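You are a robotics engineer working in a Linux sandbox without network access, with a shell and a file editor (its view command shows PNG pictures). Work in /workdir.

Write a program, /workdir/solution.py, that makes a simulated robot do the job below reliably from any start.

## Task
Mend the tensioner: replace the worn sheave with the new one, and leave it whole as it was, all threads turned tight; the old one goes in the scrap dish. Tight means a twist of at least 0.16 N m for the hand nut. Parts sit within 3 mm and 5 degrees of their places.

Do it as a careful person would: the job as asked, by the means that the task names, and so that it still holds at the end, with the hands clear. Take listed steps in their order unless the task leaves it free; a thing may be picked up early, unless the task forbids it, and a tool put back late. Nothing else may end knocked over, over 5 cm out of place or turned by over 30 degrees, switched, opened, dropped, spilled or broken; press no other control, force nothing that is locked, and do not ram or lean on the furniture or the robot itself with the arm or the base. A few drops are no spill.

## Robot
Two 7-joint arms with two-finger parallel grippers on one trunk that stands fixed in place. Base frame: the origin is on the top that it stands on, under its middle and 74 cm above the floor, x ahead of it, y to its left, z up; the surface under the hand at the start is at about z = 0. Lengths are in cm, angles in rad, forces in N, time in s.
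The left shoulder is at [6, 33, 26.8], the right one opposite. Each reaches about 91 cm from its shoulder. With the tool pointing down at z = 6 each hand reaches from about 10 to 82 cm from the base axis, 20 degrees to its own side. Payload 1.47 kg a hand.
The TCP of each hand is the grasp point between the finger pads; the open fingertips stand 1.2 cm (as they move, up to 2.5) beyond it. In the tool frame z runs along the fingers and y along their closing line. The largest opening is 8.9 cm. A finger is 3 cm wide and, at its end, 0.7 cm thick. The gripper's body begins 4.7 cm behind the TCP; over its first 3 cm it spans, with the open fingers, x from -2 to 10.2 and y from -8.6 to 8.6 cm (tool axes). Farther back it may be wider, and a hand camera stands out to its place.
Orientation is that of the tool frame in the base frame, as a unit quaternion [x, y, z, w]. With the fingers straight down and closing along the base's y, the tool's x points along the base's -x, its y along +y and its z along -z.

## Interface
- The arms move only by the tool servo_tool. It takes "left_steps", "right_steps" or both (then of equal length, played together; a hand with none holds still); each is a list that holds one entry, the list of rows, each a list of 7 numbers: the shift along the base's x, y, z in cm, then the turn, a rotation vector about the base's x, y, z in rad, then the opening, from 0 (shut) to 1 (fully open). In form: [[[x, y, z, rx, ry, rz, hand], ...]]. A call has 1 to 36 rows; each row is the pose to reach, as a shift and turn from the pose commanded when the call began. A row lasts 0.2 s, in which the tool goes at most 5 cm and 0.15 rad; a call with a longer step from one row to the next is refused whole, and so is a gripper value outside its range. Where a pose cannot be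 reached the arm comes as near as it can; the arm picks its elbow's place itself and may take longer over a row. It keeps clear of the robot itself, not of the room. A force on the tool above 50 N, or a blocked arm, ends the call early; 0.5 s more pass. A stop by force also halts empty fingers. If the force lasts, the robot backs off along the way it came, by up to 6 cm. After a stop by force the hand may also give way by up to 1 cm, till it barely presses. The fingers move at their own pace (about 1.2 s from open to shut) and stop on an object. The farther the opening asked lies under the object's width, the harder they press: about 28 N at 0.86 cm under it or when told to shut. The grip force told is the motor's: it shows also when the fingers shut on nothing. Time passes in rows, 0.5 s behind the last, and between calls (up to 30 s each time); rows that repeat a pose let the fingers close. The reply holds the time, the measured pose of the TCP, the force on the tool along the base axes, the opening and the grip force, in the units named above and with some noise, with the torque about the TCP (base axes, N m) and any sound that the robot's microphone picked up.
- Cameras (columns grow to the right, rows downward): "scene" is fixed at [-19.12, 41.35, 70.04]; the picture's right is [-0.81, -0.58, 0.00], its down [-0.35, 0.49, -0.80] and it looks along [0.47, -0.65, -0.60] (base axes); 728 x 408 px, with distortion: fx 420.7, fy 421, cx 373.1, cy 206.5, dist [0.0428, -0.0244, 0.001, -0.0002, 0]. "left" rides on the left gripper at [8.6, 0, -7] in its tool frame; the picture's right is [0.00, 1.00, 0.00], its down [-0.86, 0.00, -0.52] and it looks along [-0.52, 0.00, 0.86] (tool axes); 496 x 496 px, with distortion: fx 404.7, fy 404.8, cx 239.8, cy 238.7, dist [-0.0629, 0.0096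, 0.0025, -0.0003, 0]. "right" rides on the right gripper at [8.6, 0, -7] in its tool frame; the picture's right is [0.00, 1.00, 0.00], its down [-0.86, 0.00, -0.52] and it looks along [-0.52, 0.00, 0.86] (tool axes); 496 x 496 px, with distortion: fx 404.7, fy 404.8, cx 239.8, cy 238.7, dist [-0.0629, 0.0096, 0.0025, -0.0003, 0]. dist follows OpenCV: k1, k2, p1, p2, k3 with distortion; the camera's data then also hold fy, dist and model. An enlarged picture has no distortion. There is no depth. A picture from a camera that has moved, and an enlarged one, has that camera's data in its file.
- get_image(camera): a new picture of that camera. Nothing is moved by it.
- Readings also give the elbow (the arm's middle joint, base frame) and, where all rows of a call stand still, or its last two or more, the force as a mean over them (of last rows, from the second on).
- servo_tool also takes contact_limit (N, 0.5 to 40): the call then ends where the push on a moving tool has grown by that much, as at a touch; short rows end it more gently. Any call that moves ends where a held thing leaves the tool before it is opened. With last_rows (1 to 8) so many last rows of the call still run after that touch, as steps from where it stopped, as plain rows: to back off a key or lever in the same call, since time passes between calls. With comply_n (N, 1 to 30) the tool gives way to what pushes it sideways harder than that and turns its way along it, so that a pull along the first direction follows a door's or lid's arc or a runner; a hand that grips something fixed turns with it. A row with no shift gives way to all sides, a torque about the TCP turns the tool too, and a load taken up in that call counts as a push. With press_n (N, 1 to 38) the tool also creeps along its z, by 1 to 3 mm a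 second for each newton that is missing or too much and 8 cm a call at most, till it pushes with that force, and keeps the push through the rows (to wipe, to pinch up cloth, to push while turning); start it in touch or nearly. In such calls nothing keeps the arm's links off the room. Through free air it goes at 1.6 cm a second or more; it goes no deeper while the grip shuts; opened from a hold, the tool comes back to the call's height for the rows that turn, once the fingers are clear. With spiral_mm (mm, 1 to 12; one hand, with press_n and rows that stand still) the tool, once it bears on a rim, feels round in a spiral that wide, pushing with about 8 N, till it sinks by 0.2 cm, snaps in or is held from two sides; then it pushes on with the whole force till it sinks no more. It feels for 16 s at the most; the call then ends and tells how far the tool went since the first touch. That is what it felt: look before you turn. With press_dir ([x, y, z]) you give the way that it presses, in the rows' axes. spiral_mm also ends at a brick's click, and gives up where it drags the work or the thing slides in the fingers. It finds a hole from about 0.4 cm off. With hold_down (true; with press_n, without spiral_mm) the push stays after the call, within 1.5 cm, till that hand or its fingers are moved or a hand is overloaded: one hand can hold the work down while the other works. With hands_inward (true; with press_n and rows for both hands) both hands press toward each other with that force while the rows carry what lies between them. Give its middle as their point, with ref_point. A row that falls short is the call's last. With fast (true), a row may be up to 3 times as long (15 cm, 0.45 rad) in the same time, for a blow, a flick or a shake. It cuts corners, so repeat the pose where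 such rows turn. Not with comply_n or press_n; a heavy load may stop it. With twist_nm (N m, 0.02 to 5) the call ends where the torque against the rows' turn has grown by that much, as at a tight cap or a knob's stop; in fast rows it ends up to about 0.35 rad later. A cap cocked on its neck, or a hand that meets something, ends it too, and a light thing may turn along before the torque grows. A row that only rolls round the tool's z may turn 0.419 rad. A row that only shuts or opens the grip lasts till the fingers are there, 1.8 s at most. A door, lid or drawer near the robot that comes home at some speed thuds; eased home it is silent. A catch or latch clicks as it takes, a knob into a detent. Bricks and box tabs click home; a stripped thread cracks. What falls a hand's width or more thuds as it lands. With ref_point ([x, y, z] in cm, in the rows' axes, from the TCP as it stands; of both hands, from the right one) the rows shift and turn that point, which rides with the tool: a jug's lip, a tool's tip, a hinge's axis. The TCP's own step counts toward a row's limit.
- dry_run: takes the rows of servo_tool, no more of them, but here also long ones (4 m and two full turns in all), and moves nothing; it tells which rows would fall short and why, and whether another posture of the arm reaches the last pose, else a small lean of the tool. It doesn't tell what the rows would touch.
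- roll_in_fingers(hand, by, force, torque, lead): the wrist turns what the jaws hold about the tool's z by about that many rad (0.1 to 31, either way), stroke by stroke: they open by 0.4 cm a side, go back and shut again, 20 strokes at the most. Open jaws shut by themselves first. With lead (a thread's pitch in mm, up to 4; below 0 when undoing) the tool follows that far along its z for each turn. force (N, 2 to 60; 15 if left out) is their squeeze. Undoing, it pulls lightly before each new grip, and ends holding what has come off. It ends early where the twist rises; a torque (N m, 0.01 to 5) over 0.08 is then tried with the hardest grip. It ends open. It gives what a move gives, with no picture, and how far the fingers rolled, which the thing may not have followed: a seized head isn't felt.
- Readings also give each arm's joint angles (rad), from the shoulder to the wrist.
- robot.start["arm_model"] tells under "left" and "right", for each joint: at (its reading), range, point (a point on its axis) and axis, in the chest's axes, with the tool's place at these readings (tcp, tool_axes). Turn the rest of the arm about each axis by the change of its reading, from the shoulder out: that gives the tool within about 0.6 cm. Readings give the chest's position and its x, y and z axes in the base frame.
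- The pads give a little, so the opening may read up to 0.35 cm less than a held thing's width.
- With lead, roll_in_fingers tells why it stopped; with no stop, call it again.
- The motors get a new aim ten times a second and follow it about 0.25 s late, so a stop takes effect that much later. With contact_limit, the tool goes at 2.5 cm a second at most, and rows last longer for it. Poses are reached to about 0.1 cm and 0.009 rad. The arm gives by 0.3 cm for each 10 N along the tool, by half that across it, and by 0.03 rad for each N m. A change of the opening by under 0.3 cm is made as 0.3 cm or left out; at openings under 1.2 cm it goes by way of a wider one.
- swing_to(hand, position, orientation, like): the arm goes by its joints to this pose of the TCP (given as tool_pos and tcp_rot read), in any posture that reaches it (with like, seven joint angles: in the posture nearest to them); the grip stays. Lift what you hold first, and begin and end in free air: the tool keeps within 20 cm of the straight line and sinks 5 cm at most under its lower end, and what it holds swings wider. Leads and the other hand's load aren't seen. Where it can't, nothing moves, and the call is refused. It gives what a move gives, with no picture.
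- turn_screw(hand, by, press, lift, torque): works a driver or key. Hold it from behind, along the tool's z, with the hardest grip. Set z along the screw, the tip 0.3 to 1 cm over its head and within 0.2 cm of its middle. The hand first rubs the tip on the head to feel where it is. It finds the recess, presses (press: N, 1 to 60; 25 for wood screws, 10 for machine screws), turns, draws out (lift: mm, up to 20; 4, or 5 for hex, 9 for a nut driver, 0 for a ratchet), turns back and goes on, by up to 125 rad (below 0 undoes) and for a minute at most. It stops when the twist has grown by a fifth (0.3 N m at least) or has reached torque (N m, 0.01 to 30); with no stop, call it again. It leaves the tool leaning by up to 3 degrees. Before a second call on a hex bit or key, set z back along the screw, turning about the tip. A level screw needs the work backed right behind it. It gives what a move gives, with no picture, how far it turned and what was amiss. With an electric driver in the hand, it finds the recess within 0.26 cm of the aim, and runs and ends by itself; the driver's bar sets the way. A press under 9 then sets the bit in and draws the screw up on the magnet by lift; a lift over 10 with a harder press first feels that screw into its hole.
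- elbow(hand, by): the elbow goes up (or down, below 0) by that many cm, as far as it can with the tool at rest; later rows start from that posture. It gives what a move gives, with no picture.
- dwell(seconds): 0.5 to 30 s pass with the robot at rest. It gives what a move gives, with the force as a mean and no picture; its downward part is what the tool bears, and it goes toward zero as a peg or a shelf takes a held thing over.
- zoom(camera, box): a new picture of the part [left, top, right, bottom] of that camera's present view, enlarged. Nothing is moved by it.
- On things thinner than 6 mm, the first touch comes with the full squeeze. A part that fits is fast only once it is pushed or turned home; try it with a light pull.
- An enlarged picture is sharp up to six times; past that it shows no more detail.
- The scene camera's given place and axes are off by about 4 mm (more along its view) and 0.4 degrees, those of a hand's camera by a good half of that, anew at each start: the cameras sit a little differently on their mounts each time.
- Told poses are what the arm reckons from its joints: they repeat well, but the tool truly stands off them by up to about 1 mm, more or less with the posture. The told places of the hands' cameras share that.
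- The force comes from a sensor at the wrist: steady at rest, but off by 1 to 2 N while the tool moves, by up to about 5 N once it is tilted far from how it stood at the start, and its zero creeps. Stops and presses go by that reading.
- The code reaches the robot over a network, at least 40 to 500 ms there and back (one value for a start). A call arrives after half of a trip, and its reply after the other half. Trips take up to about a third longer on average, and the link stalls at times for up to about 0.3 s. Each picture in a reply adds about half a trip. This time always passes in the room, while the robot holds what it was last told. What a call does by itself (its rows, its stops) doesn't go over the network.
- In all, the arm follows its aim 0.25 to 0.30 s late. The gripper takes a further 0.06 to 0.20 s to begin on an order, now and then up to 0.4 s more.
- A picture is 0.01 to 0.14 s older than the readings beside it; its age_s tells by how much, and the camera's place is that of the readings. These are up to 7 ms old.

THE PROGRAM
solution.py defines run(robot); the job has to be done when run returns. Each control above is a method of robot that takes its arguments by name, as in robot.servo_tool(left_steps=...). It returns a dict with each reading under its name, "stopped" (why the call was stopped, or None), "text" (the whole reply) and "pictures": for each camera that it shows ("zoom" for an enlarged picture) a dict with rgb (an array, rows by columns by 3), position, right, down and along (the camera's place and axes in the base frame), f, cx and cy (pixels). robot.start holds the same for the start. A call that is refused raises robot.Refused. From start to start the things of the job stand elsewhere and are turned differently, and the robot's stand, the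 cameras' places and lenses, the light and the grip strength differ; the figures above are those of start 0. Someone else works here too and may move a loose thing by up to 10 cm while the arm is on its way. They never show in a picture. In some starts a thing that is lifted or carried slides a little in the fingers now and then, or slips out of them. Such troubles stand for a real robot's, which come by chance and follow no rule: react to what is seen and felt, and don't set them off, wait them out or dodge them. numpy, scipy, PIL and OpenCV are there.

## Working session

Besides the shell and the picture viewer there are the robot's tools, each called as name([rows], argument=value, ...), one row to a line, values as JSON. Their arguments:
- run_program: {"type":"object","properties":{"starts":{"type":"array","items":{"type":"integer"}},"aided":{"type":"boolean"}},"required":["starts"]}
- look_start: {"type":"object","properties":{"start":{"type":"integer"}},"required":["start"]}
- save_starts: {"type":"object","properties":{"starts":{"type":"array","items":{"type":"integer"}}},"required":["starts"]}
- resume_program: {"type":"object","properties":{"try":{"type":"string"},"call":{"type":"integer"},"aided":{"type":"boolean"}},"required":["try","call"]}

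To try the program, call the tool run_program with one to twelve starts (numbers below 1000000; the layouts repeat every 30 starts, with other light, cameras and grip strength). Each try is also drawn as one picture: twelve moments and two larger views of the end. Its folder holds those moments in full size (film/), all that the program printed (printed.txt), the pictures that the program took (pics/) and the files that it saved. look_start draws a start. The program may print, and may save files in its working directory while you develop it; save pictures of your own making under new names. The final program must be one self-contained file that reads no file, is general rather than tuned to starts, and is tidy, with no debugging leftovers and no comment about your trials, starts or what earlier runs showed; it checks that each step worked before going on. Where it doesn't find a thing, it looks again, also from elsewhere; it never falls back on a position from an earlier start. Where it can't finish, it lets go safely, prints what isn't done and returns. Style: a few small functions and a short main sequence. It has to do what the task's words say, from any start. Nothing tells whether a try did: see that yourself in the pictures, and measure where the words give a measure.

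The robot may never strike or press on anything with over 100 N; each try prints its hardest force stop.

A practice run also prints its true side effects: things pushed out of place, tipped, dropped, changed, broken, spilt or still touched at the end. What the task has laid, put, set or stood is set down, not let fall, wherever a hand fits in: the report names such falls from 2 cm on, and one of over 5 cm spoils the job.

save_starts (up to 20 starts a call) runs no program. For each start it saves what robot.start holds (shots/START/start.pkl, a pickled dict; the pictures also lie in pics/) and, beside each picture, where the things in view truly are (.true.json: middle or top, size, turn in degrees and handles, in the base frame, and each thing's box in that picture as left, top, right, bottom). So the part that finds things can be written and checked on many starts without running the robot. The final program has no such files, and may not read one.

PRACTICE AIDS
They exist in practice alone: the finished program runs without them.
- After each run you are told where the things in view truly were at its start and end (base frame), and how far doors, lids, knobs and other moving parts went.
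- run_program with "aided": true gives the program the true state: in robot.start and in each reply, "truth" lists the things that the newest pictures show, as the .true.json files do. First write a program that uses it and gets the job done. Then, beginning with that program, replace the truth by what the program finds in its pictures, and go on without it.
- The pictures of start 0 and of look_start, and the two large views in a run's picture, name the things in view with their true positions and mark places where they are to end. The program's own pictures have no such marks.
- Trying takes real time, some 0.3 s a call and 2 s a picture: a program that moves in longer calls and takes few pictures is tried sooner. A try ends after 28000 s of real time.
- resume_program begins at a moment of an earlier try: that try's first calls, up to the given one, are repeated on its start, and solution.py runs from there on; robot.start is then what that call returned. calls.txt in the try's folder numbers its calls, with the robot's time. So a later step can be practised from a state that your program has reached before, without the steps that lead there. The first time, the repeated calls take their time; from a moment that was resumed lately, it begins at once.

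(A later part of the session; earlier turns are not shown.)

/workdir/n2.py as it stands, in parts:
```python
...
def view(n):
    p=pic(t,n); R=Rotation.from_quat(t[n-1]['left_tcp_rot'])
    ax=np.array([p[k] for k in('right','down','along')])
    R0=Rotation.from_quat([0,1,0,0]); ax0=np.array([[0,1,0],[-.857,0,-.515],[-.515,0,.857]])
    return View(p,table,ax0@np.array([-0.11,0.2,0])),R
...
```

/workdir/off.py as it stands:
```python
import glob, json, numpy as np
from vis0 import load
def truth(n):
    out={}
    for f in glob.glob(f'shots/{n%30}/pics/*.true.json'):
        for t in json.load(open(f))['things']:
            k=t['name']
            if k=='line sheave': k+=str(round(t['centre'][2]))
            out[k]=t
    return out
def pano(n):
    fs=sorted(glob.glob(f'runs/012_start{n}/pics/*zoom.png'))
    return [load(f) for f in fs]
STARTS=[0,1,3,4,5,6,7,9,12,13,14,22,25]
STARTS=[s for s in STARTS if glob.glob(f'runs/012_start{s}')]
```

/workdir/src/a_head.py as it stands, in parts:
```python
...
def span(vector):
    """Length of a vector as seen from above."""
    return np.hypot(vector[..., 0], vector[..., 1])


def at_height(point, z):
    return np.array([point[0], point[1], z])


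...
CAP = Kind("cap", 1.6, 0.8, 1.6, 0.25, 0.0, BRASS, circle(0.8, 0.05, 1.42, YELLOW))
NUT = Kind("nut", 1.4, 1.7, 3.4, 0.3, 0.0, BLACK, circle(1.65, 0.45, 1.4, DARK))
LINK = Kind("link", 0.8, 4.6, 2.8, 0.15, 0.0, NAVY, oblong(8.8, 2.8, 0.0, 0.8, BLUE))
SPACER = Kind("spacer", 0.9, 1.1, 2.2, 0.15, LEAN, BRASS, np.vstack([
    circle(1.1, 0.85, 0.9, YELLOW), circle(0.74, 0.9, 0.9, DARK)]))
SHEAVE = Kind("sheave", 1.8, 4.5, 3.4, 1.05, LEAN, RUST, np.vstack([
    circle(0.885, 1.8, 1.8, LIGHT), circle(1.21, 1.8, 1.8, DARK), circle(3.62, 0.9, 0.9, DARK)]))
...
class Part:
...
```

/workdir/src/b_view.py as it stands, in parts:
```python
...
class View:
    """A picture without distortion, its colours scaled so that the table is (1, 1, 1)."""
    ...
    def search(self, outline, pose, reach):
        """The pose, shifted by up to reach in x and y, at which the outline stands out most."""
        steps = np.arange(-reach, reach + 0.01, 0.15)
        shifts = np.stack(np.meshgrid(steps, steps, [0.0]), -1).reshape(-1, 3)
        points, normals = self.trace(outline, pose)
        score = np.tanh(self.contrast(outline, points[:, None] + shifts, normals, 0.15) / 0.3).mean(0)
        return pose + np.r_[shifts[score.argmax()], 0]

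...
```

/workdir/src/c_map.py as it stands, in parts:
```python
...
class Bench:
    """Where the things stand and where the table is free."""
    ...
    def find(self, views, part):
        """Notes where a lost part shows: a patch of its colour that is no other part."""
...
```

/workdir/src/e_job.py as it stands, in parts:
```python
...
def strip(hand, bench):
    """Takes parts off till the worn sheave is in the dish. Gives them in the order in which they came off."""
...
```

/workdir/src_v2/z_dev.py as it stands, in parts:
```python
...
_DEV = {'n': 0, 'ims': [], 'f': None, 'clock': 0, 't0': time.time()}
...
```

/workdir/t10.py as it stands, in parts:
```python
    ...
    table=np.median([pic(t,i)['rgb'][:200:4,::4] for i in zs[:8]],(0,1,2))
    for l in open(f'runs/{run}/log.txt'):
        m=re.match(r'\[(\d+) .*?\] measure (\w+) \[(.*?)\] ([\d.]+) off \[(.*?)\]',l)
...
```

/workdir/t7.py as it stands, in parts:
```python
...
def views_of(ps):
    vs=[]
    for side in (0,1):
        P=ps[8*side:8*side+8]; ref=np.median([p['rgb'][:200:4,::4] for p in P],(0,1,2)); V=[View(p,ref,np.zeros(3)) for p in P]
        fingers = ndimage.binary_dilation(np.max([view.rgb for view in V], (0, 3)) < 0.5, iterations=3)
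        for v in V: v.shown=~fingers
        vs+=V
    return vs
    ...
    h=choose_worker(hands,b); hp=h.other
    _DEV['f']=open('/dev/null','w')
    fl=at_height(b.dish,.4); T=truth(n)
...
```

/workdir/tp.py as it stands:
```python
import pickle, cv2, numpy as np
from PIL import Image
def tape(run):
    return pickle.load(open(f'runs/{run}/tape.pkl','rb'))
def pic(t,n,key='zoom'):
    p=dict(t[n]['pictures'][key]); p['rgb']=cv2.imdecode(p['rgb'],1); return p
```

```bash
cd /workdir && time python3 t11.py
```

```text
0 left 0.41 t 0.1 0.3 spare [-1.4   2.93  1.    2.95] dish [-0.4  -1.84  1.6   4.19] relay [-0.6   2.44]
1 left 0.45 t 0.1 0.2 spare [ 2.2   3.75  0.6  -5.75] dish [-0.4  -1.71 -1.6   4.02] relay [-0.8   3.22]
2 right -1.54 t 0.1 0.3 spare [ 1.2   2.98 -1.    4.1 ] dish [ -1.6    7.27   0.   -10.45] relay [  0.   -10.45]
3 right 1.03 t 0.1 0.2 spare [ 0.8   0.57 -0.8  -1.99] dish [  1.     8.98   0.   -10.35] relay [  0.   -10.35]
5 left -0.44 t 0.0 0.1 spare [-0.4   3.47 -0.4   2.83] dish [-1.2   4.05  1.    3.46] relay [1.   3.46]
6 right -2.04 t 0.1 0.2 spare [-0.6   3.06  1.6   2.94] dish [-2.    3.76 -1.   -2.99] relay [-1.   -2.99]
7 right -1.49 t 0.1 0.3 spare [-0.8   2.96 -1.    3.12] dish [ 1.4   4.16  0.   -5.78] relay [ 0.   -5.78]
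8 right -1.48 t 0.1 0.3 spare [ 2.2   3.59 -1.2   3.72] dish [  1.8    3.85   1.2  -11.26] relay [  1.2  -11.26]
9 left -0.46 t 0.1 0.1 spare [-0.4   2.28 -0.8   3.04] dish [-1.2   3.97  1.    3.37] relay [1.   3.37]
10 right -1.51 t 0.1 0.2 spare [ 0.6   3.19 -1.6   3.74] dish [-2.2   4.93  0.   -5.78] relay [ 0.   -5.78]
11 left 0.16 t 0.1 0.3 spare [-1.4   2.25  1.4   2.65] dish [-0.4  -3.12  2.2   3.34] relay [-0.4   3.36]
12 right -1.73 t 0.1 0.2 spare [-1.    3.17  0.6   3.25] dish [ -1.2    2.95   0.6  -11.69] relay [  0.6  -11.69]
13 left 0.5 t 0.1 0.3 spare [1.2  3.16 0.   4.65] dish [-0.4  -1.58  1.6   3.05] relay [0.   3.09]
14 left 0.1 t 0.1 0.3 spare [ 1.6   3.09  1.4  -0.45] dish [-1.2  -0.91  2.2   3.72] relay [-1.4   3.32]
15 left -0.42 t 0.1 0.1 spare [-0.4   3.98  0.4   0.18] dish [-1.2   4.05  1.    3.46] relay [1.   3.46]
16 left 0.43 t 0.1 0.3 spare [1.6  3.42 1.   0.13] dish [-0.4  -0.01  1.6   3.15] relay [-0.6   3.69]
17 left 0.46 t 0.1 0.3 spare [ 1.4  2.8  0.2 -0.8] dish [-0.4  -2.19  1.6   4.15] relay [0.   2.47]
18 right -1.66 t 0.1 0.3 spare [-1.8   0.54 -1.    3.37] dish [  1.6    4.29   0.8  -10.12] relay [  0.8  -10.12]
19 left -0.43 t 0.1 0.1 spare [-0.4   5.51 -0.8   2.12] dish [-1.2   3.97  1.    3.37] relay [1.   3.37]
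20 left 0.09 t 0.1 0.3 spare [-1.2   1.89 -0.4   1.61] dish [-1.2  -1.03  2.2   3.43] relay [-0.4   3.13]
21 left 0.13 t 0.1 0.3 spare [-1.6   3.97 -0.2   2.17] dish [-0.8  -1.61  2.2   3.34] relay [-2.    2.39]
22 left -0.41 t 0.0 0.1 spare [-0.4   4.96 -0.4   0.86] dish [-1.2   4.05  1.    2.37] relay [1.   2.37]
23 left 0.07 t 0.1 0.3 spare [ 1.2   3.64 -0.6   3.79] dish [-1.   -2.88  2.    3.63] relay [1.2  2.96]
24 left 0.04 t 0.1 0.2 spare [ 1.2   3.12 -0.8   2.71] dish [-1.   -2.88  2.    3.63] relay [-2.2   2.76]
25 left -0.42 t 0.0 0.1 spare [-0.4   3.48 -0.2   3.04] dish [-1.2   4.05  1.    2.8 ] relay [1.  2.8]
26 left 0.45 t 0.1 0.3 spare [-2.2   3.32  0.4   0.35] dish [-0.4  -1.84  1.6   4.19] relay [0.6  2.93]
27 left 0.43 t 0.1 0.2 spare [-1.4  2.4  0.2  3.5] dish [-0.4  -1.84  1.6   4.19] relay [-0.2   2.16]
28 right -2.04 t 0.1 0.2 spare [ 0.2   3.02 -1.2  -0.87] dish [-2.    3.63 -1.   -2.88] relay [-1.   -2.88]
29 right -1.66 t 0.1 0.3 spare [ 1.    3.95 -1.    3.46] dish [ -2.2    3.29   0.6  -12.09] relay [  0.6  -12.09]
real	0m37.515s
user	0m36.254s
sys	0m1.432s
```

View /workdir/tmp/m.png

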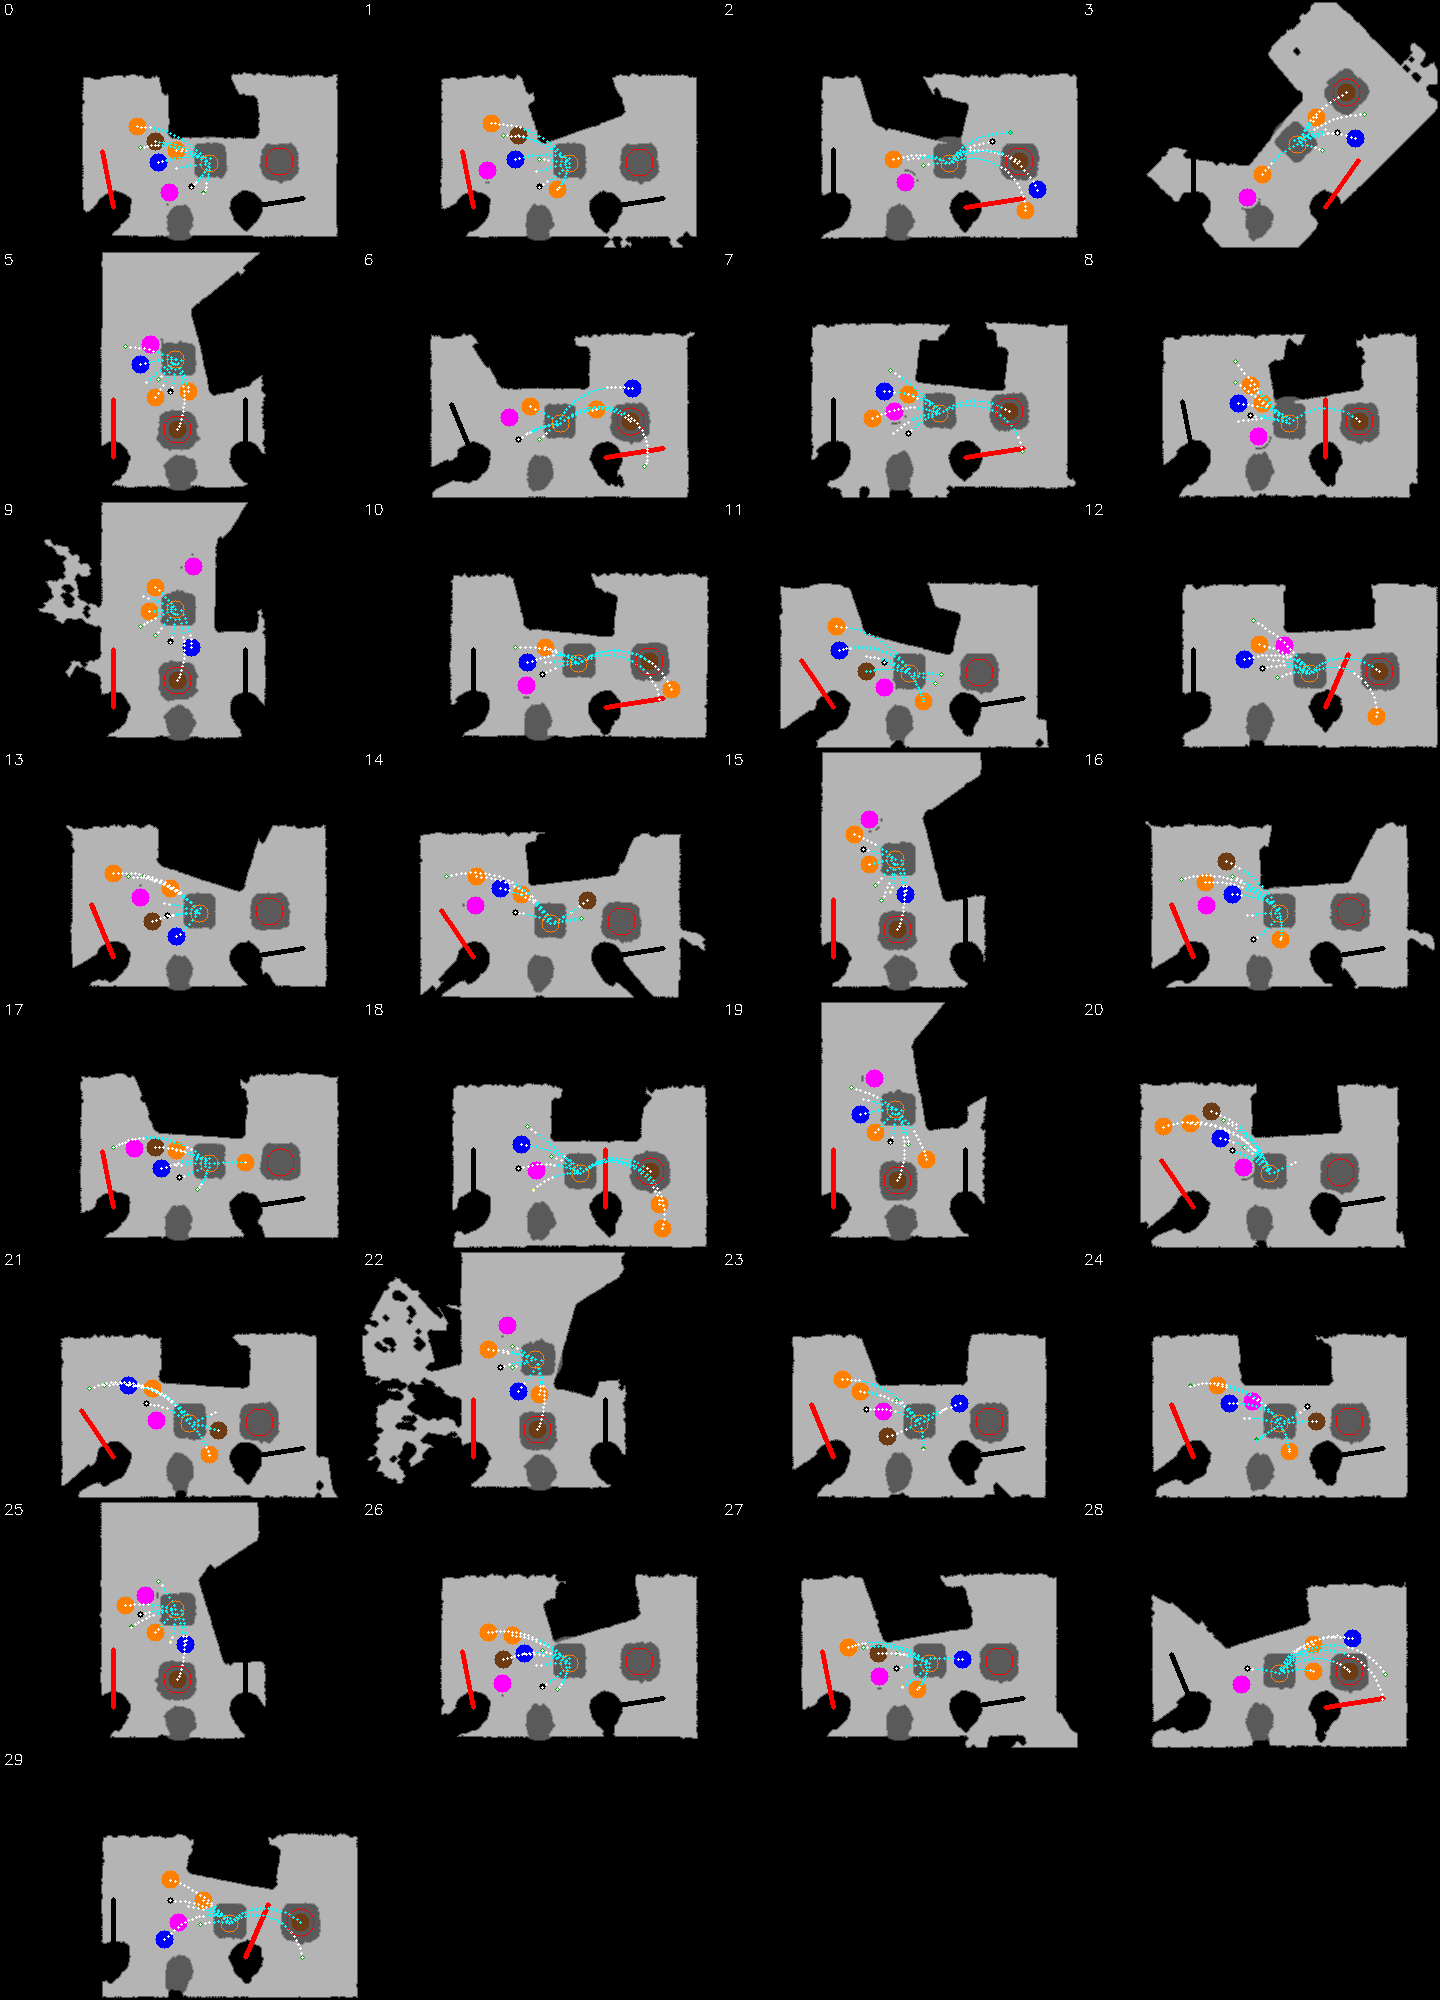

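```bash
cd /workdir && for s in 0 2 5; do echo == $s; grep -E "INJECT|TRUTH|find|RETRY|STUCK" runs/027_start$s/log.txt | cut -c1-170 | head -70; done
```

```text
== 0
[55 94s 286r] INJECT cap row 3 of 6 [25.51  1.52 18.42]
   TRUTH thread cap [33.7, 2.0, 0.8] tilt 180 yaw -9.0
   TRUTH thread cap [33.7, 2.0, 0.8] tilt 180 yaw -9.0
[59 98s 303r] RETRY the cap slipped out of the fingers [25.5   1.43 18.4 ]
[83 139s 429r] find cap [34.  2.  0.]
[90 158s 493r] INJECT cap row 8 of 13 [16.55 -5.98 26.42]
   TRUTH thread cap [24.1, -3.2, 0.8] tilt 0 yaw -175.0
   TRUTH thread cap [24.1, -3.2, 0.8] tilt 0 yaw -175.0
[94 163s 508r] RETRY the cap slipped out of the fingers [16.56 -5.99 26.43]
[118 203s 629r] find cap [24.5 -3.5  0. ]
[127 229s 705r] INJECT cap row 4 of 6 [27.11 10.57 26.48]
   TRUTH thread cap [11.1, 14.1, 0.8] tilt 90 yaw -104.0
   TRUTH thread cap [11.1, 14.1, 0.8] tilt 90 yaw -104.0
[131 234s 717r] RETRY the cap slipped out of the fingers [27.05 10.57 26.45]
[153 272s 811r] find cap [11. 14.  0.]
[156 278s 826r] RETRY the cap isn't where it was [11.14 13.97  3.48]
[178 322s 926r] find cap [11. 14.  0.]
[181 327s 940r] RETRY the cap isn't where it was [11.   14.    3.51]
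[203 370s 1044r] find cap [11. 14.  0.]
[206 376s 1059r] RETRY the cap isn't where it was [10.99 13.97  3.5 ]
[228 420s 1149r] find cap [11. 14.  0.]
[231 425s 1160r] RETRY the cap isn't where it was [10.97 14.05  3.42]
[253 469s 1237r] find cap [11. 14.  0.]
[256 475s 1250r] RETRY the cap isn't where it was [11.04 14.01  3.44]
[278 518s 1328r] find cap [11. 14.  0.]
[281 524s 1338r] RETRY the cap isn't where it was [11.1  14.05  3.4 ]
[281 524s 1338r] STUCK the cap can't be brought to its place
   TRUTH thread cap [11.1, 14.1, 0.8] tilt 90 yaw -104.0
   TRUTH thread cap [11.1, 14.1, 0.8] tilt 90 yaw -104.0
[336 654s 1657r] INJECT nut row 8 of 15 [42.28 16.29 30.41]
   TRUTH hand nut [42.9, 5.9, 0.7] tilt 0 yaw -133.0
   TRUTH hand nut [42.9, 5.9, 0.7] tilt 0 yaw -133.0
[340 659s 1670r] RETRY the nut slipped out of the fingers [42.27 16.26 30.44]
[364 699s 1762r] find nut [43.  6.  0.]
[366 705s 1775r] RETRY the left hand fell short [43.26  5.18  4.68]
[372 718s 1810r] RETRY the fingers missed the nut [43.19  5.76  6.69]
[378 730s 1842r] RETRY the fingers missed the nut [43.24  5.82  6.61]
[384 743s 1874r] RETRY the fingers missed the nut [43.07  6.1   6.42]
[390 755s 1902r] RETRY the fingers missed the nut [43.1   6.1   6.46]
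[396 768s 1928r] RETRY the fingers missed the nut [43.11  6.13  6.27]
[396 768s 1928r] STUCK the nut can't be brought to its place
   TRUTH hand nut [43.0, 6.1, 0.7] tilt 0 yaw -122.0
   TRUTH hand nut [43.0, 6.1, 0.7] tilt 0 yaw -122.0
[408 790s 1987r] INJECT link row 8 of 15 [51.62 15.56 30.53]
   TRUTH guard link [46.6, 7.6, 0.9] tilt 20 yaw -132.0
   TRUTH guard link [46.6, 7.6, 0.9] tilt 20 yaw -132.0
[412 794s 1996r] RETRY the link slipped out of the fingers [51.63 15.56 30.52]
[436 834s 2081r] find link [46.  7.  0.]
[438 840s 2094r] RETRY the left hand fell short [46.41  6.19  4.72]
[447 863s 2146r] RETRY the link isn't where it was [45.11  9.24  3.33]
[469 911s 2252r] find link [46.  7.  0.]
[476 920s 2277r] RETRY the link isn't where it was [47.26  7.92  3.19]
[498 963s 2369r] find link [48.  9.  0.]
[508 992s 2426r] RETRY the fingers missed the link [47.77  8.06  6.37]
[514 1005s 2452r] RETRY the fingers missed the link [47.52  8.38  5.81]
[520 1018s 2481r] RETRY the fingers missed the link [47.61  8.23  6.07]
[520 1018s 2481r] STUCK the link can't be brought to its place
   TRUTH guard link [47.6, 8.3, 0.6] tilt 3 yaw -117.0
   TRUTH guard link [47.6, 8.3, 0.6] tilt 3 yaw -117.0
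[531 1042s 2555r] INJECT sheave row 9 of 18 [48.46 19.45 30.47]
   TRUTH line sheave [28.0, -15.0, 3.1] tilt 0 yaw -90.0
   TRUTH new sheave [13.4, 5.4, 0.9] tilt 0 yaw 66.0
   TRUTH line sheave [28.0, -15.0, 8.5] tilt 0 yaw -90.0
   TRUTH line sheave [40.1, 7.7, 1.6] tilt 160 yaw 105.0
   TRUTH worn sheave [28.0, -15.0, 5.8] tilt 0 yaw -90.0
   TRUTH line sheave [28.0, -15.0, 3.1] tilt 0 yaw -90.0
   TRUTH new sheave [13.4, 5.4, 0.9] tilt 0 yaw 66.0
   TRUTH line sheave [28.0, -15.0, 8.5] tilt 0 yaw -90.0
   TRUTH line sheave [40.1, 7.7, 1.6] tilt 160 yaw 105.0
   TRUTH worn sheave [28.0, -15.0, 5.8] tilt 0 yaw -90.0
== 2
[55 98s 294r] INJECT cap row 4 of 10 [ 40.06 -43.56  30.56]
   TRUTH thread cap [54.2, -34.1, 0.8] tilt 90 yaw -140.0
   TRUTH thread cap [54.2, -34.1, 0.8] tilt 90 yaw -140.0
[59 102s 312r] RETRY the cap slipped out of the fingers [ 40.   -43.58  30.49]
[83 144s 445r] find cap [ 54.  -34.5   0. ]
[85 150s 464r] RETRY the right hand fell short [ 55.19 -34.65  19.19]
[87 154s 477r] RETRY the right hand fell short [ 54.38 -34.62   5.39]
[89 162s 500r] RETRY the right hand fell short [ 54.57 -34.87   5.06]
[91 171s 524r] RETRY the right hand fell short [ 54.37 -34.81   4.96]
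[93 180s 552r] RETRY the right hand fell short [ 54.82 -35.16   4.75]
[95 189s 581r] RETRY the right hand fell short [ 54.1  -34.61   5.1 ]
[95 189s 581r] STUCK the cap can't be brought to its place
   TRUTH thread cap [54.2, -34.1, 0.8] tilt 90 yaw -140.0
   TRUTH thread cap [54.2, -34.1, 0.8] tilt 90 yaw -140.0
[143 304s 985r] INJECT nut row 18 of 36 [ 30.25 -14.5   22.42]
   TRUTH hand nut [31.6, -17.7, 1.4] tilt 153 yaw -175.0
   TRUTH hand nut [31.6, -17.7, 1.4] tilt 153 yaw -175.0
[147 308s 998r] RETRY the nut slipped out of the fingers [ 30.26 -14.52  22.43]
[171 349s 1100r] find nut [ 31.5 -17.5   0. ]
[174 357s 1123r] RETRY the nut isn't where it was [ 31.64 -17.26   3.78]
[196 402s 1221r] find nut [ 31.5 -17.5   0. ]
[199 410s 1240r] RETRY the nut isn't where it was [ 31.63 -17.28   3.77]
[221 455s 1337r] find nut [ 31.5 -17.5   0. ]
[224 463s 1355r] RETRY the nut isn't where it was [ 31.63 -17.26   3.75]
[246 509s 1445r] find nut [ 31.5 -17.5   0. ]
[249 516s 1462r] RETRY the nut isn't where it was [ 31.61 -17.3    3.73]
[271 562s 1560r] find nut [ 31.5 -17.5   0. ]
[274 569s 1584r] RETRY the nut isn't where it was [ 31.63 -17.3    3.72]
[296 615s 1712r] find nut [ 31.5 -17.5   0. ]
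[299 622s 1738r] RETRY the nut isn't where it was [ 31.57 -17.27   3.75]
[299 622s 1738r] STUCK the nut can't be brought to its place
   TRUTH hand nut [31.6, -17.7, 1.4] tilt 153 yaw -175.0
   TRUTH hand nut [31.6, -17.7, 1.4] tilt 153 yaw -175.0
[311 642s 1818r] INJECT link row 2 of 12 [33.34 -7.82 30.53]
   TRUTH guard link [33.0, -14.1, 0.4] tilt 0 yaw -123.0
   TRUTH guard link [33.0, -14.1, 0.4] tilt 0 yaw -123.0
[315 647s 1830r] RETRY the link slipped out of the fingers [33.35 -7.87 30.5 ]
[339 688s 1932r] find link [ 32.5 -14.5   0. ]
[347 702s 1976r] RETRY the fingers missed the link [ 33.05 -13.99   4.07]
[353 717s 2011r] RETRY the fingers missed the link [ 32.96 -13.97   4.01]
[359 732s 2044r] RETRY the fingers missed the link [ 33.03 -13.91   4.  ]
[365 747s 2075r] RETRY the fingers missed the link [ 33.06 -13.98   3.89]
[371 763s 2113r] RETRY the fingers missed the link [ 33.   -13.91   3.59]
[377 779s 2148r] RETRY the fingers missed the link [ 32.97 -13.94   3.64]
[377 779s 2148r] STUCK the link can't be brought to its place
   TRUTH guard link [33.0, -14.1, 0.4] tilt 0 yaw -123.0
   TRUTH guard link [33.0, -14.1, 0.4] tilt 0 yaw -123.0
[388 800s 2211r] INJECT sheave row 3 of 15 [ 41.09 -37.64  30.46]
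   TRUTH line sheave [28.0, -25.0, 3.1] tilt 0 yaw -90.0
   TRUTH new sheave [19.0, -3.0, 0.9] tilt 0 yaw 35.0
   TRUTH line sheave [28.0, -25.0, 8.5] tilt 0 yaw -90.0
   TRUTH line sheave [28.5, -42.3, 0.9] tilt 180 yaw 84.0
   TRUTH worn sheave [28.0, -25.0, 5.8] tilt 0 yaw -90.0
   TRUTH line sheave [28.0, -25.0, 3.1] tilt 0 yaw -90.0
   TRUTH new sheave [19.0, -3.0, 0.9] tilt 0 yaw 35.0
   TRUTH line sheave [28.0, -25.0, 8.5] tilt 0 yaw -90.0
   TRUTH line sheave [28.5, -42.3, 0.9] tilt 180 yaw 84.0
   TRUTH worn sheave [28.0, -25.0, 5.8] tilt 0 yaw -90.0
[392 805s 2223r] RETRY the sheave slipped out of the fingers [ 41.09 -37.63  30.46]
[416 847s 2324r] find sheave [ 28.5 -42.    0. ]
[422 862s 2360r] RETRY the fingers missed the sheave [ 28.5  -42.19   4.57]
[428 877s 2391r] RETRY the fingers missed the sheave [ 28.51 -42.28   4.61]
[434 891s 2423r] RETRY the fingers missed the sheave [ 28.47 -42.28   4.64]
[440 906s 2455r] RETRY the fingers missed the sheave [ 28.48 -42.29   4.62]
[446 920s 2487r] RETRY the fingers missed the sheave [ 28.47 -42.33   4.62]
[452 935s 2522r] RETRY the fingers missed the sheave [ 28.5  -42.27   4.63]
[452 935s 2522r] STUCK the sheave can't be brought to its place
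   TRUTH line sheave [28.0, -25.0, 3.1] tilt 0 yaw -90.0
   TRUTH new sheave [19.0, -3.0, 0.9] tilt 0 yaw 35.0
   TRUTH line sheave [28.0, -25.0, 8.5] tilt 0 yaw -90.0
== 5
[55 101s 306r] INJECT cap row 2 of 6 [38.93  4.51 18.53]
   TRUTH thread cap [50.6, 5.1, 1.8] tilt 90 yaw 166.0
   TRUTH thread cap [50.6, 5.1, 1.8] tilt 90 yaw 166.0
[59 107s 326r] RETRY the cap slipped out of the fingers [38.98  4.51 18.52]
[83 150s 464r] find cap [51.  5.  0.]
[85 155s 499r] RETRY the left hand fell short [51.49  5.08 10.88]
[87 162s 548r] RETRY the left hand fell short [51.44  4.99 10.92]
[89 168s 600r] RETRY the left hand fell short [51.48  5.07 10.98]
[91 175s 649r] RETRY the left hand fell short [51.38  4.89 10.97]
[93 181s 690r] RETRY the left hand fell short [51.46  5.01 10.92]
[95 188s 737r] RETRY the left hand fell short [51.55  4.97 10.97]
[95 188s 737r] STUCK the cap can't be brought to its place
   TRUTH thread cap [50.6, 5.1, 1.8] tilt 90 yaw 166.0
   TRUTH thread cap [50.6, 5.1, 1.8] tilt 90 yaw 166.0
[147 308s 1156r] INJECT nut row 16 of 29 [54.86 15.   18.39]
   TRUTH hand nut [58.1, 8.7, 1.3] tilt 157 yaw -24.0
   TRUTH hand nut [58.1, 8.7, 1.3] tilt 157 yaw -24.0
[151 313s 1166r] RETRY the nut slipped out of the fingers [54.88 14.99 18.41]
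[175 356s 1246r] find nut [58.   8.5  0. ]
[178 362s 1261r] RETRY the nut isn't where it was [58.05  8.51  3.88]
[200 409s 1353r] find nut [58.   8.5  0. ]
[203 415s 1367r] RETRY the nut isn't where it was [58.09  8.41  3.9 ]
[225 462s 1455r] find nut [58.   8.5  0. ]
[228 468s 1470r] RETRY the nut isn't where it was [58.15  8.47  3.9 ]
[250 516s 1563r] find nut [58.   8.5  0. ]
[253 522s 1583r] RETRY the nut isn't where it was [58.06  8.44  3.9 ]
[275 568s 1704r] find nut [58.   8.5  0. ]
[278 575s 1725r] RETRY the nut isn't where it was [58.06  8.38  3.9 ]
[300 622s 1850r] find nut [58.   8.5  0. ]
[303 628s 1871r] RETRY the nut isn't where it was [58.04  8.38  3.92]
[303 628s 1871r] STUCK the nut can't be brought to its place
   TRUTH hand nut [58.1, 8.7, 1.3] tilt 157 yaw -24.0
   TRUTH hand nut [58.1, 8.7, 1.3] tilt 157 yaw -24.0
[315 647s 1952r] INJECT link row 6 of 8 [42.02 14.99 18.51]
   TRUTH guard link [43.6, 13.6, 0.4] tilt 0 yaw -148.0
   TRUTH guard link [43.6, 13.6, 0.4] tilt 0 yaw -148.0
[319 652s 1965r] RETRY the link slipped out of the fingers [42.04 14.98 18.52]
[343 695s 2060r] find link [43.5 13.5  0. ]
[350 711s 2099r] INJECT link row 1 of 5 [45.03 25.56 26.53]
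   TRUTH guard link [44.7, 18.8, 0.4] tilt 0 yaw -146.0
   TRUTH guard link [44.7, 18.8, 0.4] tilt 0 yaw -146.0
[354 716s 2112r] RETRY the link slipped out of the fingers [45.06 25.53 26.54]
[378 758s 2209r] find link [45. 19.  0.]
   TRUTH guard link [64.4, 25.4, 0.4] tilt 0 yaw -145.0
   TRUTH guard link [64.4, 25.4, 0.4] tilt 0 yaw -145.0
[400 808s 2359r] INJECT sheave row 3 of 7 [39.   -6.01 30.55]
   TRUTH line sheave [55.0, 2.0, 3.1] tilt 0 yaw -180.0
   TRUTH new sheave [62.3, 14.5, 0.9] tilt 0 yaw -16.0
   TRUTH line sheave [55.0, 2.0, 8.5] tilt 0 yaw -180.0
   TRUTH line sheave [41.7, 1.9, 0.9] tilt 0 yaw 163.0
   TRUTH worn sheave [55.0, 2.0, 5.8] tilt 0 yaw -180.0
   TRUTH line sheave [55.0, 2.0, 3.1] tilt 0 yaw -180.0
   TRUTH new sheave [62.3, 14.5, 0.9] tilt 0 yaw -16.0
   TRUTH line sheave [55.0, 2.0, 8.5] tilt 0 yaw -180.0
   TRUTH line sheave [41.7, 1.9, 0.9] tilt 0 yaw 163.0
   TRUTH worn sheave [55.0, 2.0, 5.8] tilt 0 yaw -180.0
[404 813s 2372r] RETRY the sheave slipped out of the fingers [39.01 -6.04 30.58]
[428 856s 2462r] find sheave [41.5  2.   0. ]
   TRUTH line sheave [55.0, 2.0, 3.1] tilt 0 yaw -180.0
   TRUTH new sheave [62.3, 14.5, 0.9] tilt 0 yaw -16.0
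   TRUTH line sheave [55.0, 2.0, 8.5] tilt 0 yaw -180.0
   TRUTH line sheave [28.4, -13.3, 0.9] tilt 0 yaw 92.0
   TRUTH worn sheave [55.0, 2.0, 5.8] tilt 0 yaw -180.0
   TRUTH line sheave [55.0, 2.0, 3.1] tilt 0 yaw -180.0
   TRUTH new sheave [62.3, 14.5, 0.9] tilt 0 yaw -16.0
   TRUTH line sheave [55.0, 2.0, 8.5] tilt 0 yaw -180.0
   TRUTH line sheave [28.4, -13.3, 0.9] tilt 0 yaw 92.0
   TRUTH worn sheave [55.0, 2.0, 5.8] tilt 0 yaw -180.0
[450 911s 2631r] INJECT spacer row 5 of 9 [34.46 12.02 18.56]
   TRUTH brass spacer [41.5, 8.5, 0.5] tilt 0 yaw 136.0
```

```bash
cd /workdir && cat > t12.py <<'EOF'
from t7 import *
from t7 import _DEV
from tp import *
import re
_DEV['f']=open('/dev/null','w')
K={'cap':CAP,'nut':NUT,'link':LINK,'sheave':SHEAVE,'spacer':SPACER}
tops={'cap':14.5,'nut':13.0,'link':12.1,'sheave':10.3,'spacer':9.4}
for s in (0,2,5,7,14,21):
    run=f'027_start{s}'; t=tape(run)
    zs=[i for i,r in enumerate(t) if r.get('_name')=='zoom']
    ps=[pic(t,i) for i in zs[:16]]; b=Bench(views_of(ps))
    cols={side:np.median([p['rgb'][:200:4,::4] for p in ps[8*k:8*k+8]],(0,1,2)) for k,side in enumerate(('left','right'))}
    b.loose=[Part(SHEAVE,b.spare)]; fresh=False; tr=[]; last={}
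    for l in open(f'runs/{run}/log.txt'):
        if 'INJECT' in l: fresh=True; tr=[]
        m=re.search(r'TRUTH (.*) (\[.*\]) tilt (\S+) yaw (\S+)',l)
        if m:
            c=np.array(eval(m[2]))
            if fresh: tr.append((m[1],c,m[3],m[4]))
            if 'cap' in m[1]: last['cap']=c
        m=re.match(r'\[(\d+) .*\] find (\w+) (.*)',l)
        if m and fresh:
            fresh=False; n=int(m[1]); P=[pic(t,i) for i in zs if i<=n][-8:]; side=t[[i for i in zs if i<=n][-1]]['_args']['camera']
            V=[View(p,cols[side],np.zeros(3)) for p in P]
            fingers = ndimage.binary_dilation(np.max([view.rgb for view in V], (0, 3)) < 0.5, iterations=3)
            for v in V: v.shown=~fingers
            kind=K[m[2]]; b.top=tops[m[2]]; part=Part(kind,np.zeros(3),lost=True)
            b.loose=b.loose[:1]+([Part(CAP,at_height(last['cap'],0))] if kind is not CAP and 'cap' in last else [])
            import io; _DEV['f']=io.StringIO(); t0=time.process_time(); b.find(V,part); dt=time.process_time()-t0
            sc=[x.split()[-1] for x in _DEV['f'].getvalue().strip().split('\n')]
            c=min(tr,key=lambda x:span(x[1]-part.place)) if tr else None
            print(s,m[2],'lost' if part.lost else part.place,'yaw %.0f'%np.degrees(part.yaw),'| old',m[3],'| true',c,sc,'%.1fs'%dt)
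EOF
python3 t12.py
```

```text
0 cap [34.  2.  0.] yaw 16 | old [34.  2.  0.] | true ('thread cap', array([33.7,  2. ,  0.8]), '180', '-9.0') ['0.73', '0.65', '0.0', '0.0', '0.0', '0.0', '0.0'] 1.0s
0 cap [24.5 -3.5  0. ] yaw -41 | old [24.5 -3.5  0. ] | true ('thread cap', array([24.1, -3.2,  0.8]), '0', '-175.0') ['0.66', '0.6', '0.0', '0.0', '0.0', '0.0', '0.0'] 1.0s
0 cap [11. 14.  0.] yaw -10 | old [11. 14.  0.] | true ('thread cap', array([11.1, 14.1,  0.8]), '90', '-104.0') ['0.6', '0.54', '0.0', '0.0', '0.0', '0.0', '0.0'] 0.9s
0 nut [43.  6.  0.] yaw -56 | old [43.  6.  0.] | true ('hand nut', array([42.9,  5.9,  0.7]), '0', '-133.0') ['0.46', '0.44', '0.05', '0.05', '0.06', '0.06', '0.08'] 0.9s
0 link [46.  7.  0.] yaw -39 | old [46.  7.  0.] | true ('guard link', array([46.6,  7.6,  0.9]), '20', '-132.0') ['0.22', '0.21', '0.0', '0.0', '0.0', '0.0', '0.0'] 1.0s
0 sheave [39.5  7.   0. ] yaw 80 | old [39.5  7.   0. ] | true ('line sheave', array([40.1,  7.7,  1.6]), '160', '105.0') ['0.38', '0.35'] 0.5s
0 spacer [12.5 14.   1. ] yaw -83 | old None | true None ['0.09', '0.26', '0.0', '0.0', '0.0', '0.0', '0.0'] 1.0s
2 cap [ 54.  -34.5   1. ] yaw -20 | old [ 54.  -34.5   0. ] | true ('thread cap', array([ 54.2, -34.1,   0.8]), '90', '-140.0') ['0.38', '0.45', '0.0', '0.0', '0.0', '0.0', '0.0'] 1.0s
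2 nut [ 31.5 -17.5   1. ] yaw 5 | old [ 31.5 -17.5   0. ] | true ('hand nut', array([ 31.6, -17.7,   1.4]), '153', '-175.0') ['0.77', '0.82', '0.02', '0.02', '0.03', '0.04', '0.04'] 0.9s
2 link [ 32.5 -14.5   0. ] yaw -33 | old [ 32.5 -14.5   0. ] | true ('guard link', array([ 33. , -14.1,   0.4]), '0', '-123.0') ['0.33', '0.33', '0.0', '0.0', '0.0', '0.0', '0.0'] 1.0s
2 sheave [ 28.5 -42.    1. ] yaw 1 | old [ 28.5 -42.    0. ] | true ('line sheave', array([ 28.5, -42.3,   0.9]), '180', '84.0') ['0.4', '0.4'] 0.5s
2 spacer [ 46.  -48.5   1. ] yaw 60 | old [ 46.  -48.5   0. ] | true ('brass spacer', array([ 45.9, -48.5,   0.5]), '0', '-118.0') ['0.45', '0.49', '0.0', '0.0', '0.0', '0.0', '0.0'] 1.0s
5 cap [50.5  5.   1. ] yaw 52 | old [51.  5.  0.] | true ('thread cap', array([50.6,  5.1,  1.8]), '90', '166.0') ['0.64', '0.65', '0.0', '0.01', '0.02', '0.03', '0.04'] 1.0s
5 nut [58.   8.5  0. ] yaw 13 | old [58.   8.5  0. ] | true ('hand nut', array([58.1,  8.7,  1.3]), '157', '-24.0') ['0.64', '0.62', '0.03', '0.04', '0.05', '0.06', '0.06'] 0.9s
5 link [43.5 13.5  0. ] yaw -57 | old [43.5 13.5  0. ] | true ('guard link', array([43.6, 13.6,  0.4]), '0', '-148.0') ['0.33', '0.32', '0.0', '0.0', '0.0', '0.0', '0.0'] 1.0s
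5 link [45. 19.  0.] yaw -56 | old [45. 19.  0.] | true ('guard link', array([44.7, 18.8,  0.4]), '0', '-146.0') ['0.32', '0.31', '0.0', '0.0', '0.0', '0.0', '0.0'] 1.0s
5 sheave [41.5  2.   0. ] yaw 19 | old [41.5  2.   0. ] | true ('line sheave', array([41.7,  1.9,  0.9]), '0', '163.0') ['0.65', '0.64'] 0.5s
5 spacer [41.5  8.5  1. ] yaw -84 | old [41.5  8.5  0. ] | true ('brass spacer', array([41.5,  8.5,  0.5]), '0', '136.0') ['0.42', '0.42', '0.0', '0.0', '0.0', '0.0', '0.0'] 1.0s
5 spacer [52.   6.5  5.8] yaw -39 | old [49.5  3.5  0. ] | true ('brass spacer', array([60.3, 13. ,  1.8]), '150', '-60.0') ['0.12', '0.06', '0.06', '0.08', '0.08', '0.14', '0.18'] 1.0s
7 cap [20.5  2.   0. ] yaw 17 | old [20.5  2.   0. ] | true ('thread cap', array([20.7,  2.1,  0.8]), '0', '-52.0') ['0.62', '0.6', '0.0', '0.0', '0.0', '0.0', '0.0'] 1.0s
7 cap [38.  11.5  0. ] yaw 60 | old [38.  11.5  0. ] | true ('thread cap', array([37.8, 11.3,  0.8]), '90', '-10.0') ['0.72', '0.66', '0.0', '0.0', '0.0', '0.0', '0.0'] 0.9s
7 cap [49.   6.5  0. ] yaw -53 | old [49.   6.5  0. ] | true ('thread cap', array([48.8,  6.7,  0.8]), '0', '19.0') ['0.68', '0.62', '0.0', '0.0', '0.0', '0.0', '0.0'] 1.0s
7 cap [18.   4.5  0. ] yaw 33 | old [18.   4.5  0. ] | true ('thread cap', array([17.9,  4.7,  0.8]), '90', '-49.0') ['0.68', '0.62', '0.0', '0.0', '0.0', '0.0', '0.0'] 1.0s
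7 nut [ 28.5 -45.    1. ] yaw -86 | old [ 29.  -45.5   0. ] | true ('hand nut', array([ 28.6, -45.6,   0.7]), '0', '17.0') ['0.55', '0.61', '0.02', '0.03', '0.03', '0.04', '0.05'] 0.9s
7 nut [24. -9.  0.] yaw -4 | old [24. -9.  0.] | true ('hand nut', array([24. , -9.1,  0.7]), '0', '86.0') ['0.76', '0.72', '0.02', '0.03', '0.04', '0.06', '0.07'] 0.9s
7 nut [ 39.  -55.5   1. ] yaw 0 | old [ 39.  -55.5   0. ] | true ('hand nut', array([ 38.9, -55.2,   0.7]), '0', '-127.0') ['0.56', '0.57', '0.05', '0.07', '0.07', '0.08', '0.08'] 0.9s
7 link lost yaw 0 | old None | true ('guard link', array([ 36.5, -38.4,   0.4]), '180', '-31.0') ['0.14', '0.13', '0.0', '0.0', '0.0', '0.0', '0.0'] 1.0s
7 link [ 10.  -67.5   0. ] yaw 35 | old [ 10.  -67.5   0. ] | true None ['0.33', '0.31', '0.0', '0.0', '0.0', '0.0', '0.0'] 1.0s
7 sheave [ 35.5 -11.5   1. ] yaw 56 | old [ 35.5 -11.5   0. ] | true ('line sheave', array([ 35.4, -11.5,   1.8]), '13', '-106.0') ['0.64', '0.64'] 0.5s
7 spacer lost yaw 0 | old None | true ('brass spacer', array([73. , 25.8,  0.5]), '0', '162.0') ['0.1', '0.13', '0.0', '0.0', '0.0', '0.0', '0.0'] 1.0s
14 cap [ 27. -14.   1.] yaw 33 | old [ 26.5 -14.5   0. ] | true ('thread cap', array([ 26.5, -13.9,   0.8]), '180', '98.0') ['0.51', '0.53', '0.08', '0.08', '0.09', '0.1', '0.11'] 1.0s
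14 cap [40.  4.  0.] yaw -90 | old [40.  4.  0.] | true ('thread cap', array([39.8,  4.4,  0.8]), '180', '121.0') ['0.62', '0.6', '0.0', '0.0', '0.0', '0.0', '0.0'] 1.0s
14 cap [46.  10.5  0. ] yaw 82 | old [46.  10.5  0. ] | true ('thread cap', array([45.8, 10.9,  0.8]), '0', '174.0') ['0.52', '0.52', '0.0', '0.0', '0.0', '0.01', '0.0'] 1.0s
14 cap [46.5 18.5  0. ] yaw -86 | old [46.5 18.5  0. ] | true ('thread cap', array([46.3, 18.7,  0.8]), '0', '144.0') ['0.8', '0.75', '0.0', '0.0', '0.0', '0.01', '0.01'] 1.0s
14 nut [36. 51.  1.] yaw -71 | old [36.  51.5  0. ] | true None ['0.66', '0.68', '0.04', '0.05', '0.06', '0.04', '0.08'] 0.9s
14 nut [48. 49.  1.] yaw -78 | old [48. 49.  0.] | true ('hand nut', array([48.1, 49. ,  0.7]), '0', '22.0') ['0.57', '0.59', '0.05', '0.06', '0.06', '0.06', '0.09'] 0.9s
14 nut [ 41. -13.   0.] yaw -71 | old [ 41. -13.   0.] | true ('hand nut', array([ 40.5, -12.6,   0.7]), '0', '128.0') ['0.56', '0.52', '0.03', '0.04', '0.04', '0.08', '0.11'] 0.9s
14 link [51. 41.  0.] yaw 31 | old [51. 41.  0.] | true ('guard link', array([51.2, 40.7,  0.4]), '0', '-59.0') ['0.24', '0.23', '0.0', '-0.0', '-0.0', '-0.0', '-0.0'] 1.0s
14 link [41.5 42.   0. ] yaw 26 | old [41.5 42.   0. ] | true ('guard link', array([41.2, 42. ,  0.4]), '0', '-64.0') ['0.32', '0.31', '-0.0', '0.0', '0.0', '0.0', '0.0'] 1.0s
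14 sheave [34.5 -3.5  0. ] yaw 45 | old [34.5 -3.5  0. ] | true ('line sheave', array([33.9, -3.4,  1.6]), '9', '-83.0') ['0.61', '0.61'] 0.5s
14 spacer [39. -1.  0.] yaw -70 | old None | true ('brass spacer', array([38.4, -0.8,  1. ]), '39', '164.0') ['0.21', '0.2', '0.0', '0.01', '0.0', '0.0', '0.0'] 1.0s
21 cap [ 31.  -24.5   0. ] yaw -72 | old [ 30.5 -24.5   0. ] | true ('thread cap', array([ 30.7, -24.3,   0.8]), '90', '-158.0') ['0.52', '0.52', '0.0', '0.0', '0.0', '0.0', '0.0'] 1.0s
21 cap [32. 14.  1.] yaw -88 | old [32. 14.  0.] | true ('thread cap', array([31.7, 14. ,  0.8]), '90', '171.0') ['0.43', '0.51', '0.0', '0.0', '0.0', '0.0', '0.0'] 1.0s
21 nut [46.  19.5  1. ] yaw 66 | old [46.  19.5  0. ] | true ('hand nut', array([46.2, 19.3,  0.7]), '0', '161.0') ['0.54', '0.54', '0.04', '0.04', '0.06', '0.06', '0.07'] 0.9s
21 nut [43.5 33.5  1. ] yaw -3 | old [43.5 33.5  0. ] | true ('hand nut', array([43.4, 33.5,  0.7]), '180', '-65.0') ['0.56', '0.56', '0.04', '0.02', '0.03', '0.04', '0.06'] 0.9s
21 link [43.5 22.   0. ] yaw 4 | old [43.5 22.   0. ] | true ('guard link', array([43.6, 21.5,  0.4]), '0', '-86.0') ['0.32', '0.31', '0.0', '0.0', '0.0', '0.0', '0.0'] 1.0s
21 link [34. 21.  0.] yaw -19 | old [34.  20.5  0. ] | true ('guard link', array([33.6, 20.3,  0.4]), '0', '-110.0') ['0.29', '0.28', '0.0', '0.0', '0.0', '0.0', '0.0'] 1.0s
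21 sheave [52.5  9.   1. ] yaw -32 | old [52.5  9.   0. ] | true ('line sheave', array([52.1,  7.6,  1.2]), '0', '-25.0') ['0.24', '0.24'] 0.5s
21 spacer [65.5 17.   1. ] yaw 20 | old [66. 17.  0.] | true None ['0.27', '0.35', '0.0', '0.0', '0.0', '0.0', '0.0'] 1.0s
```

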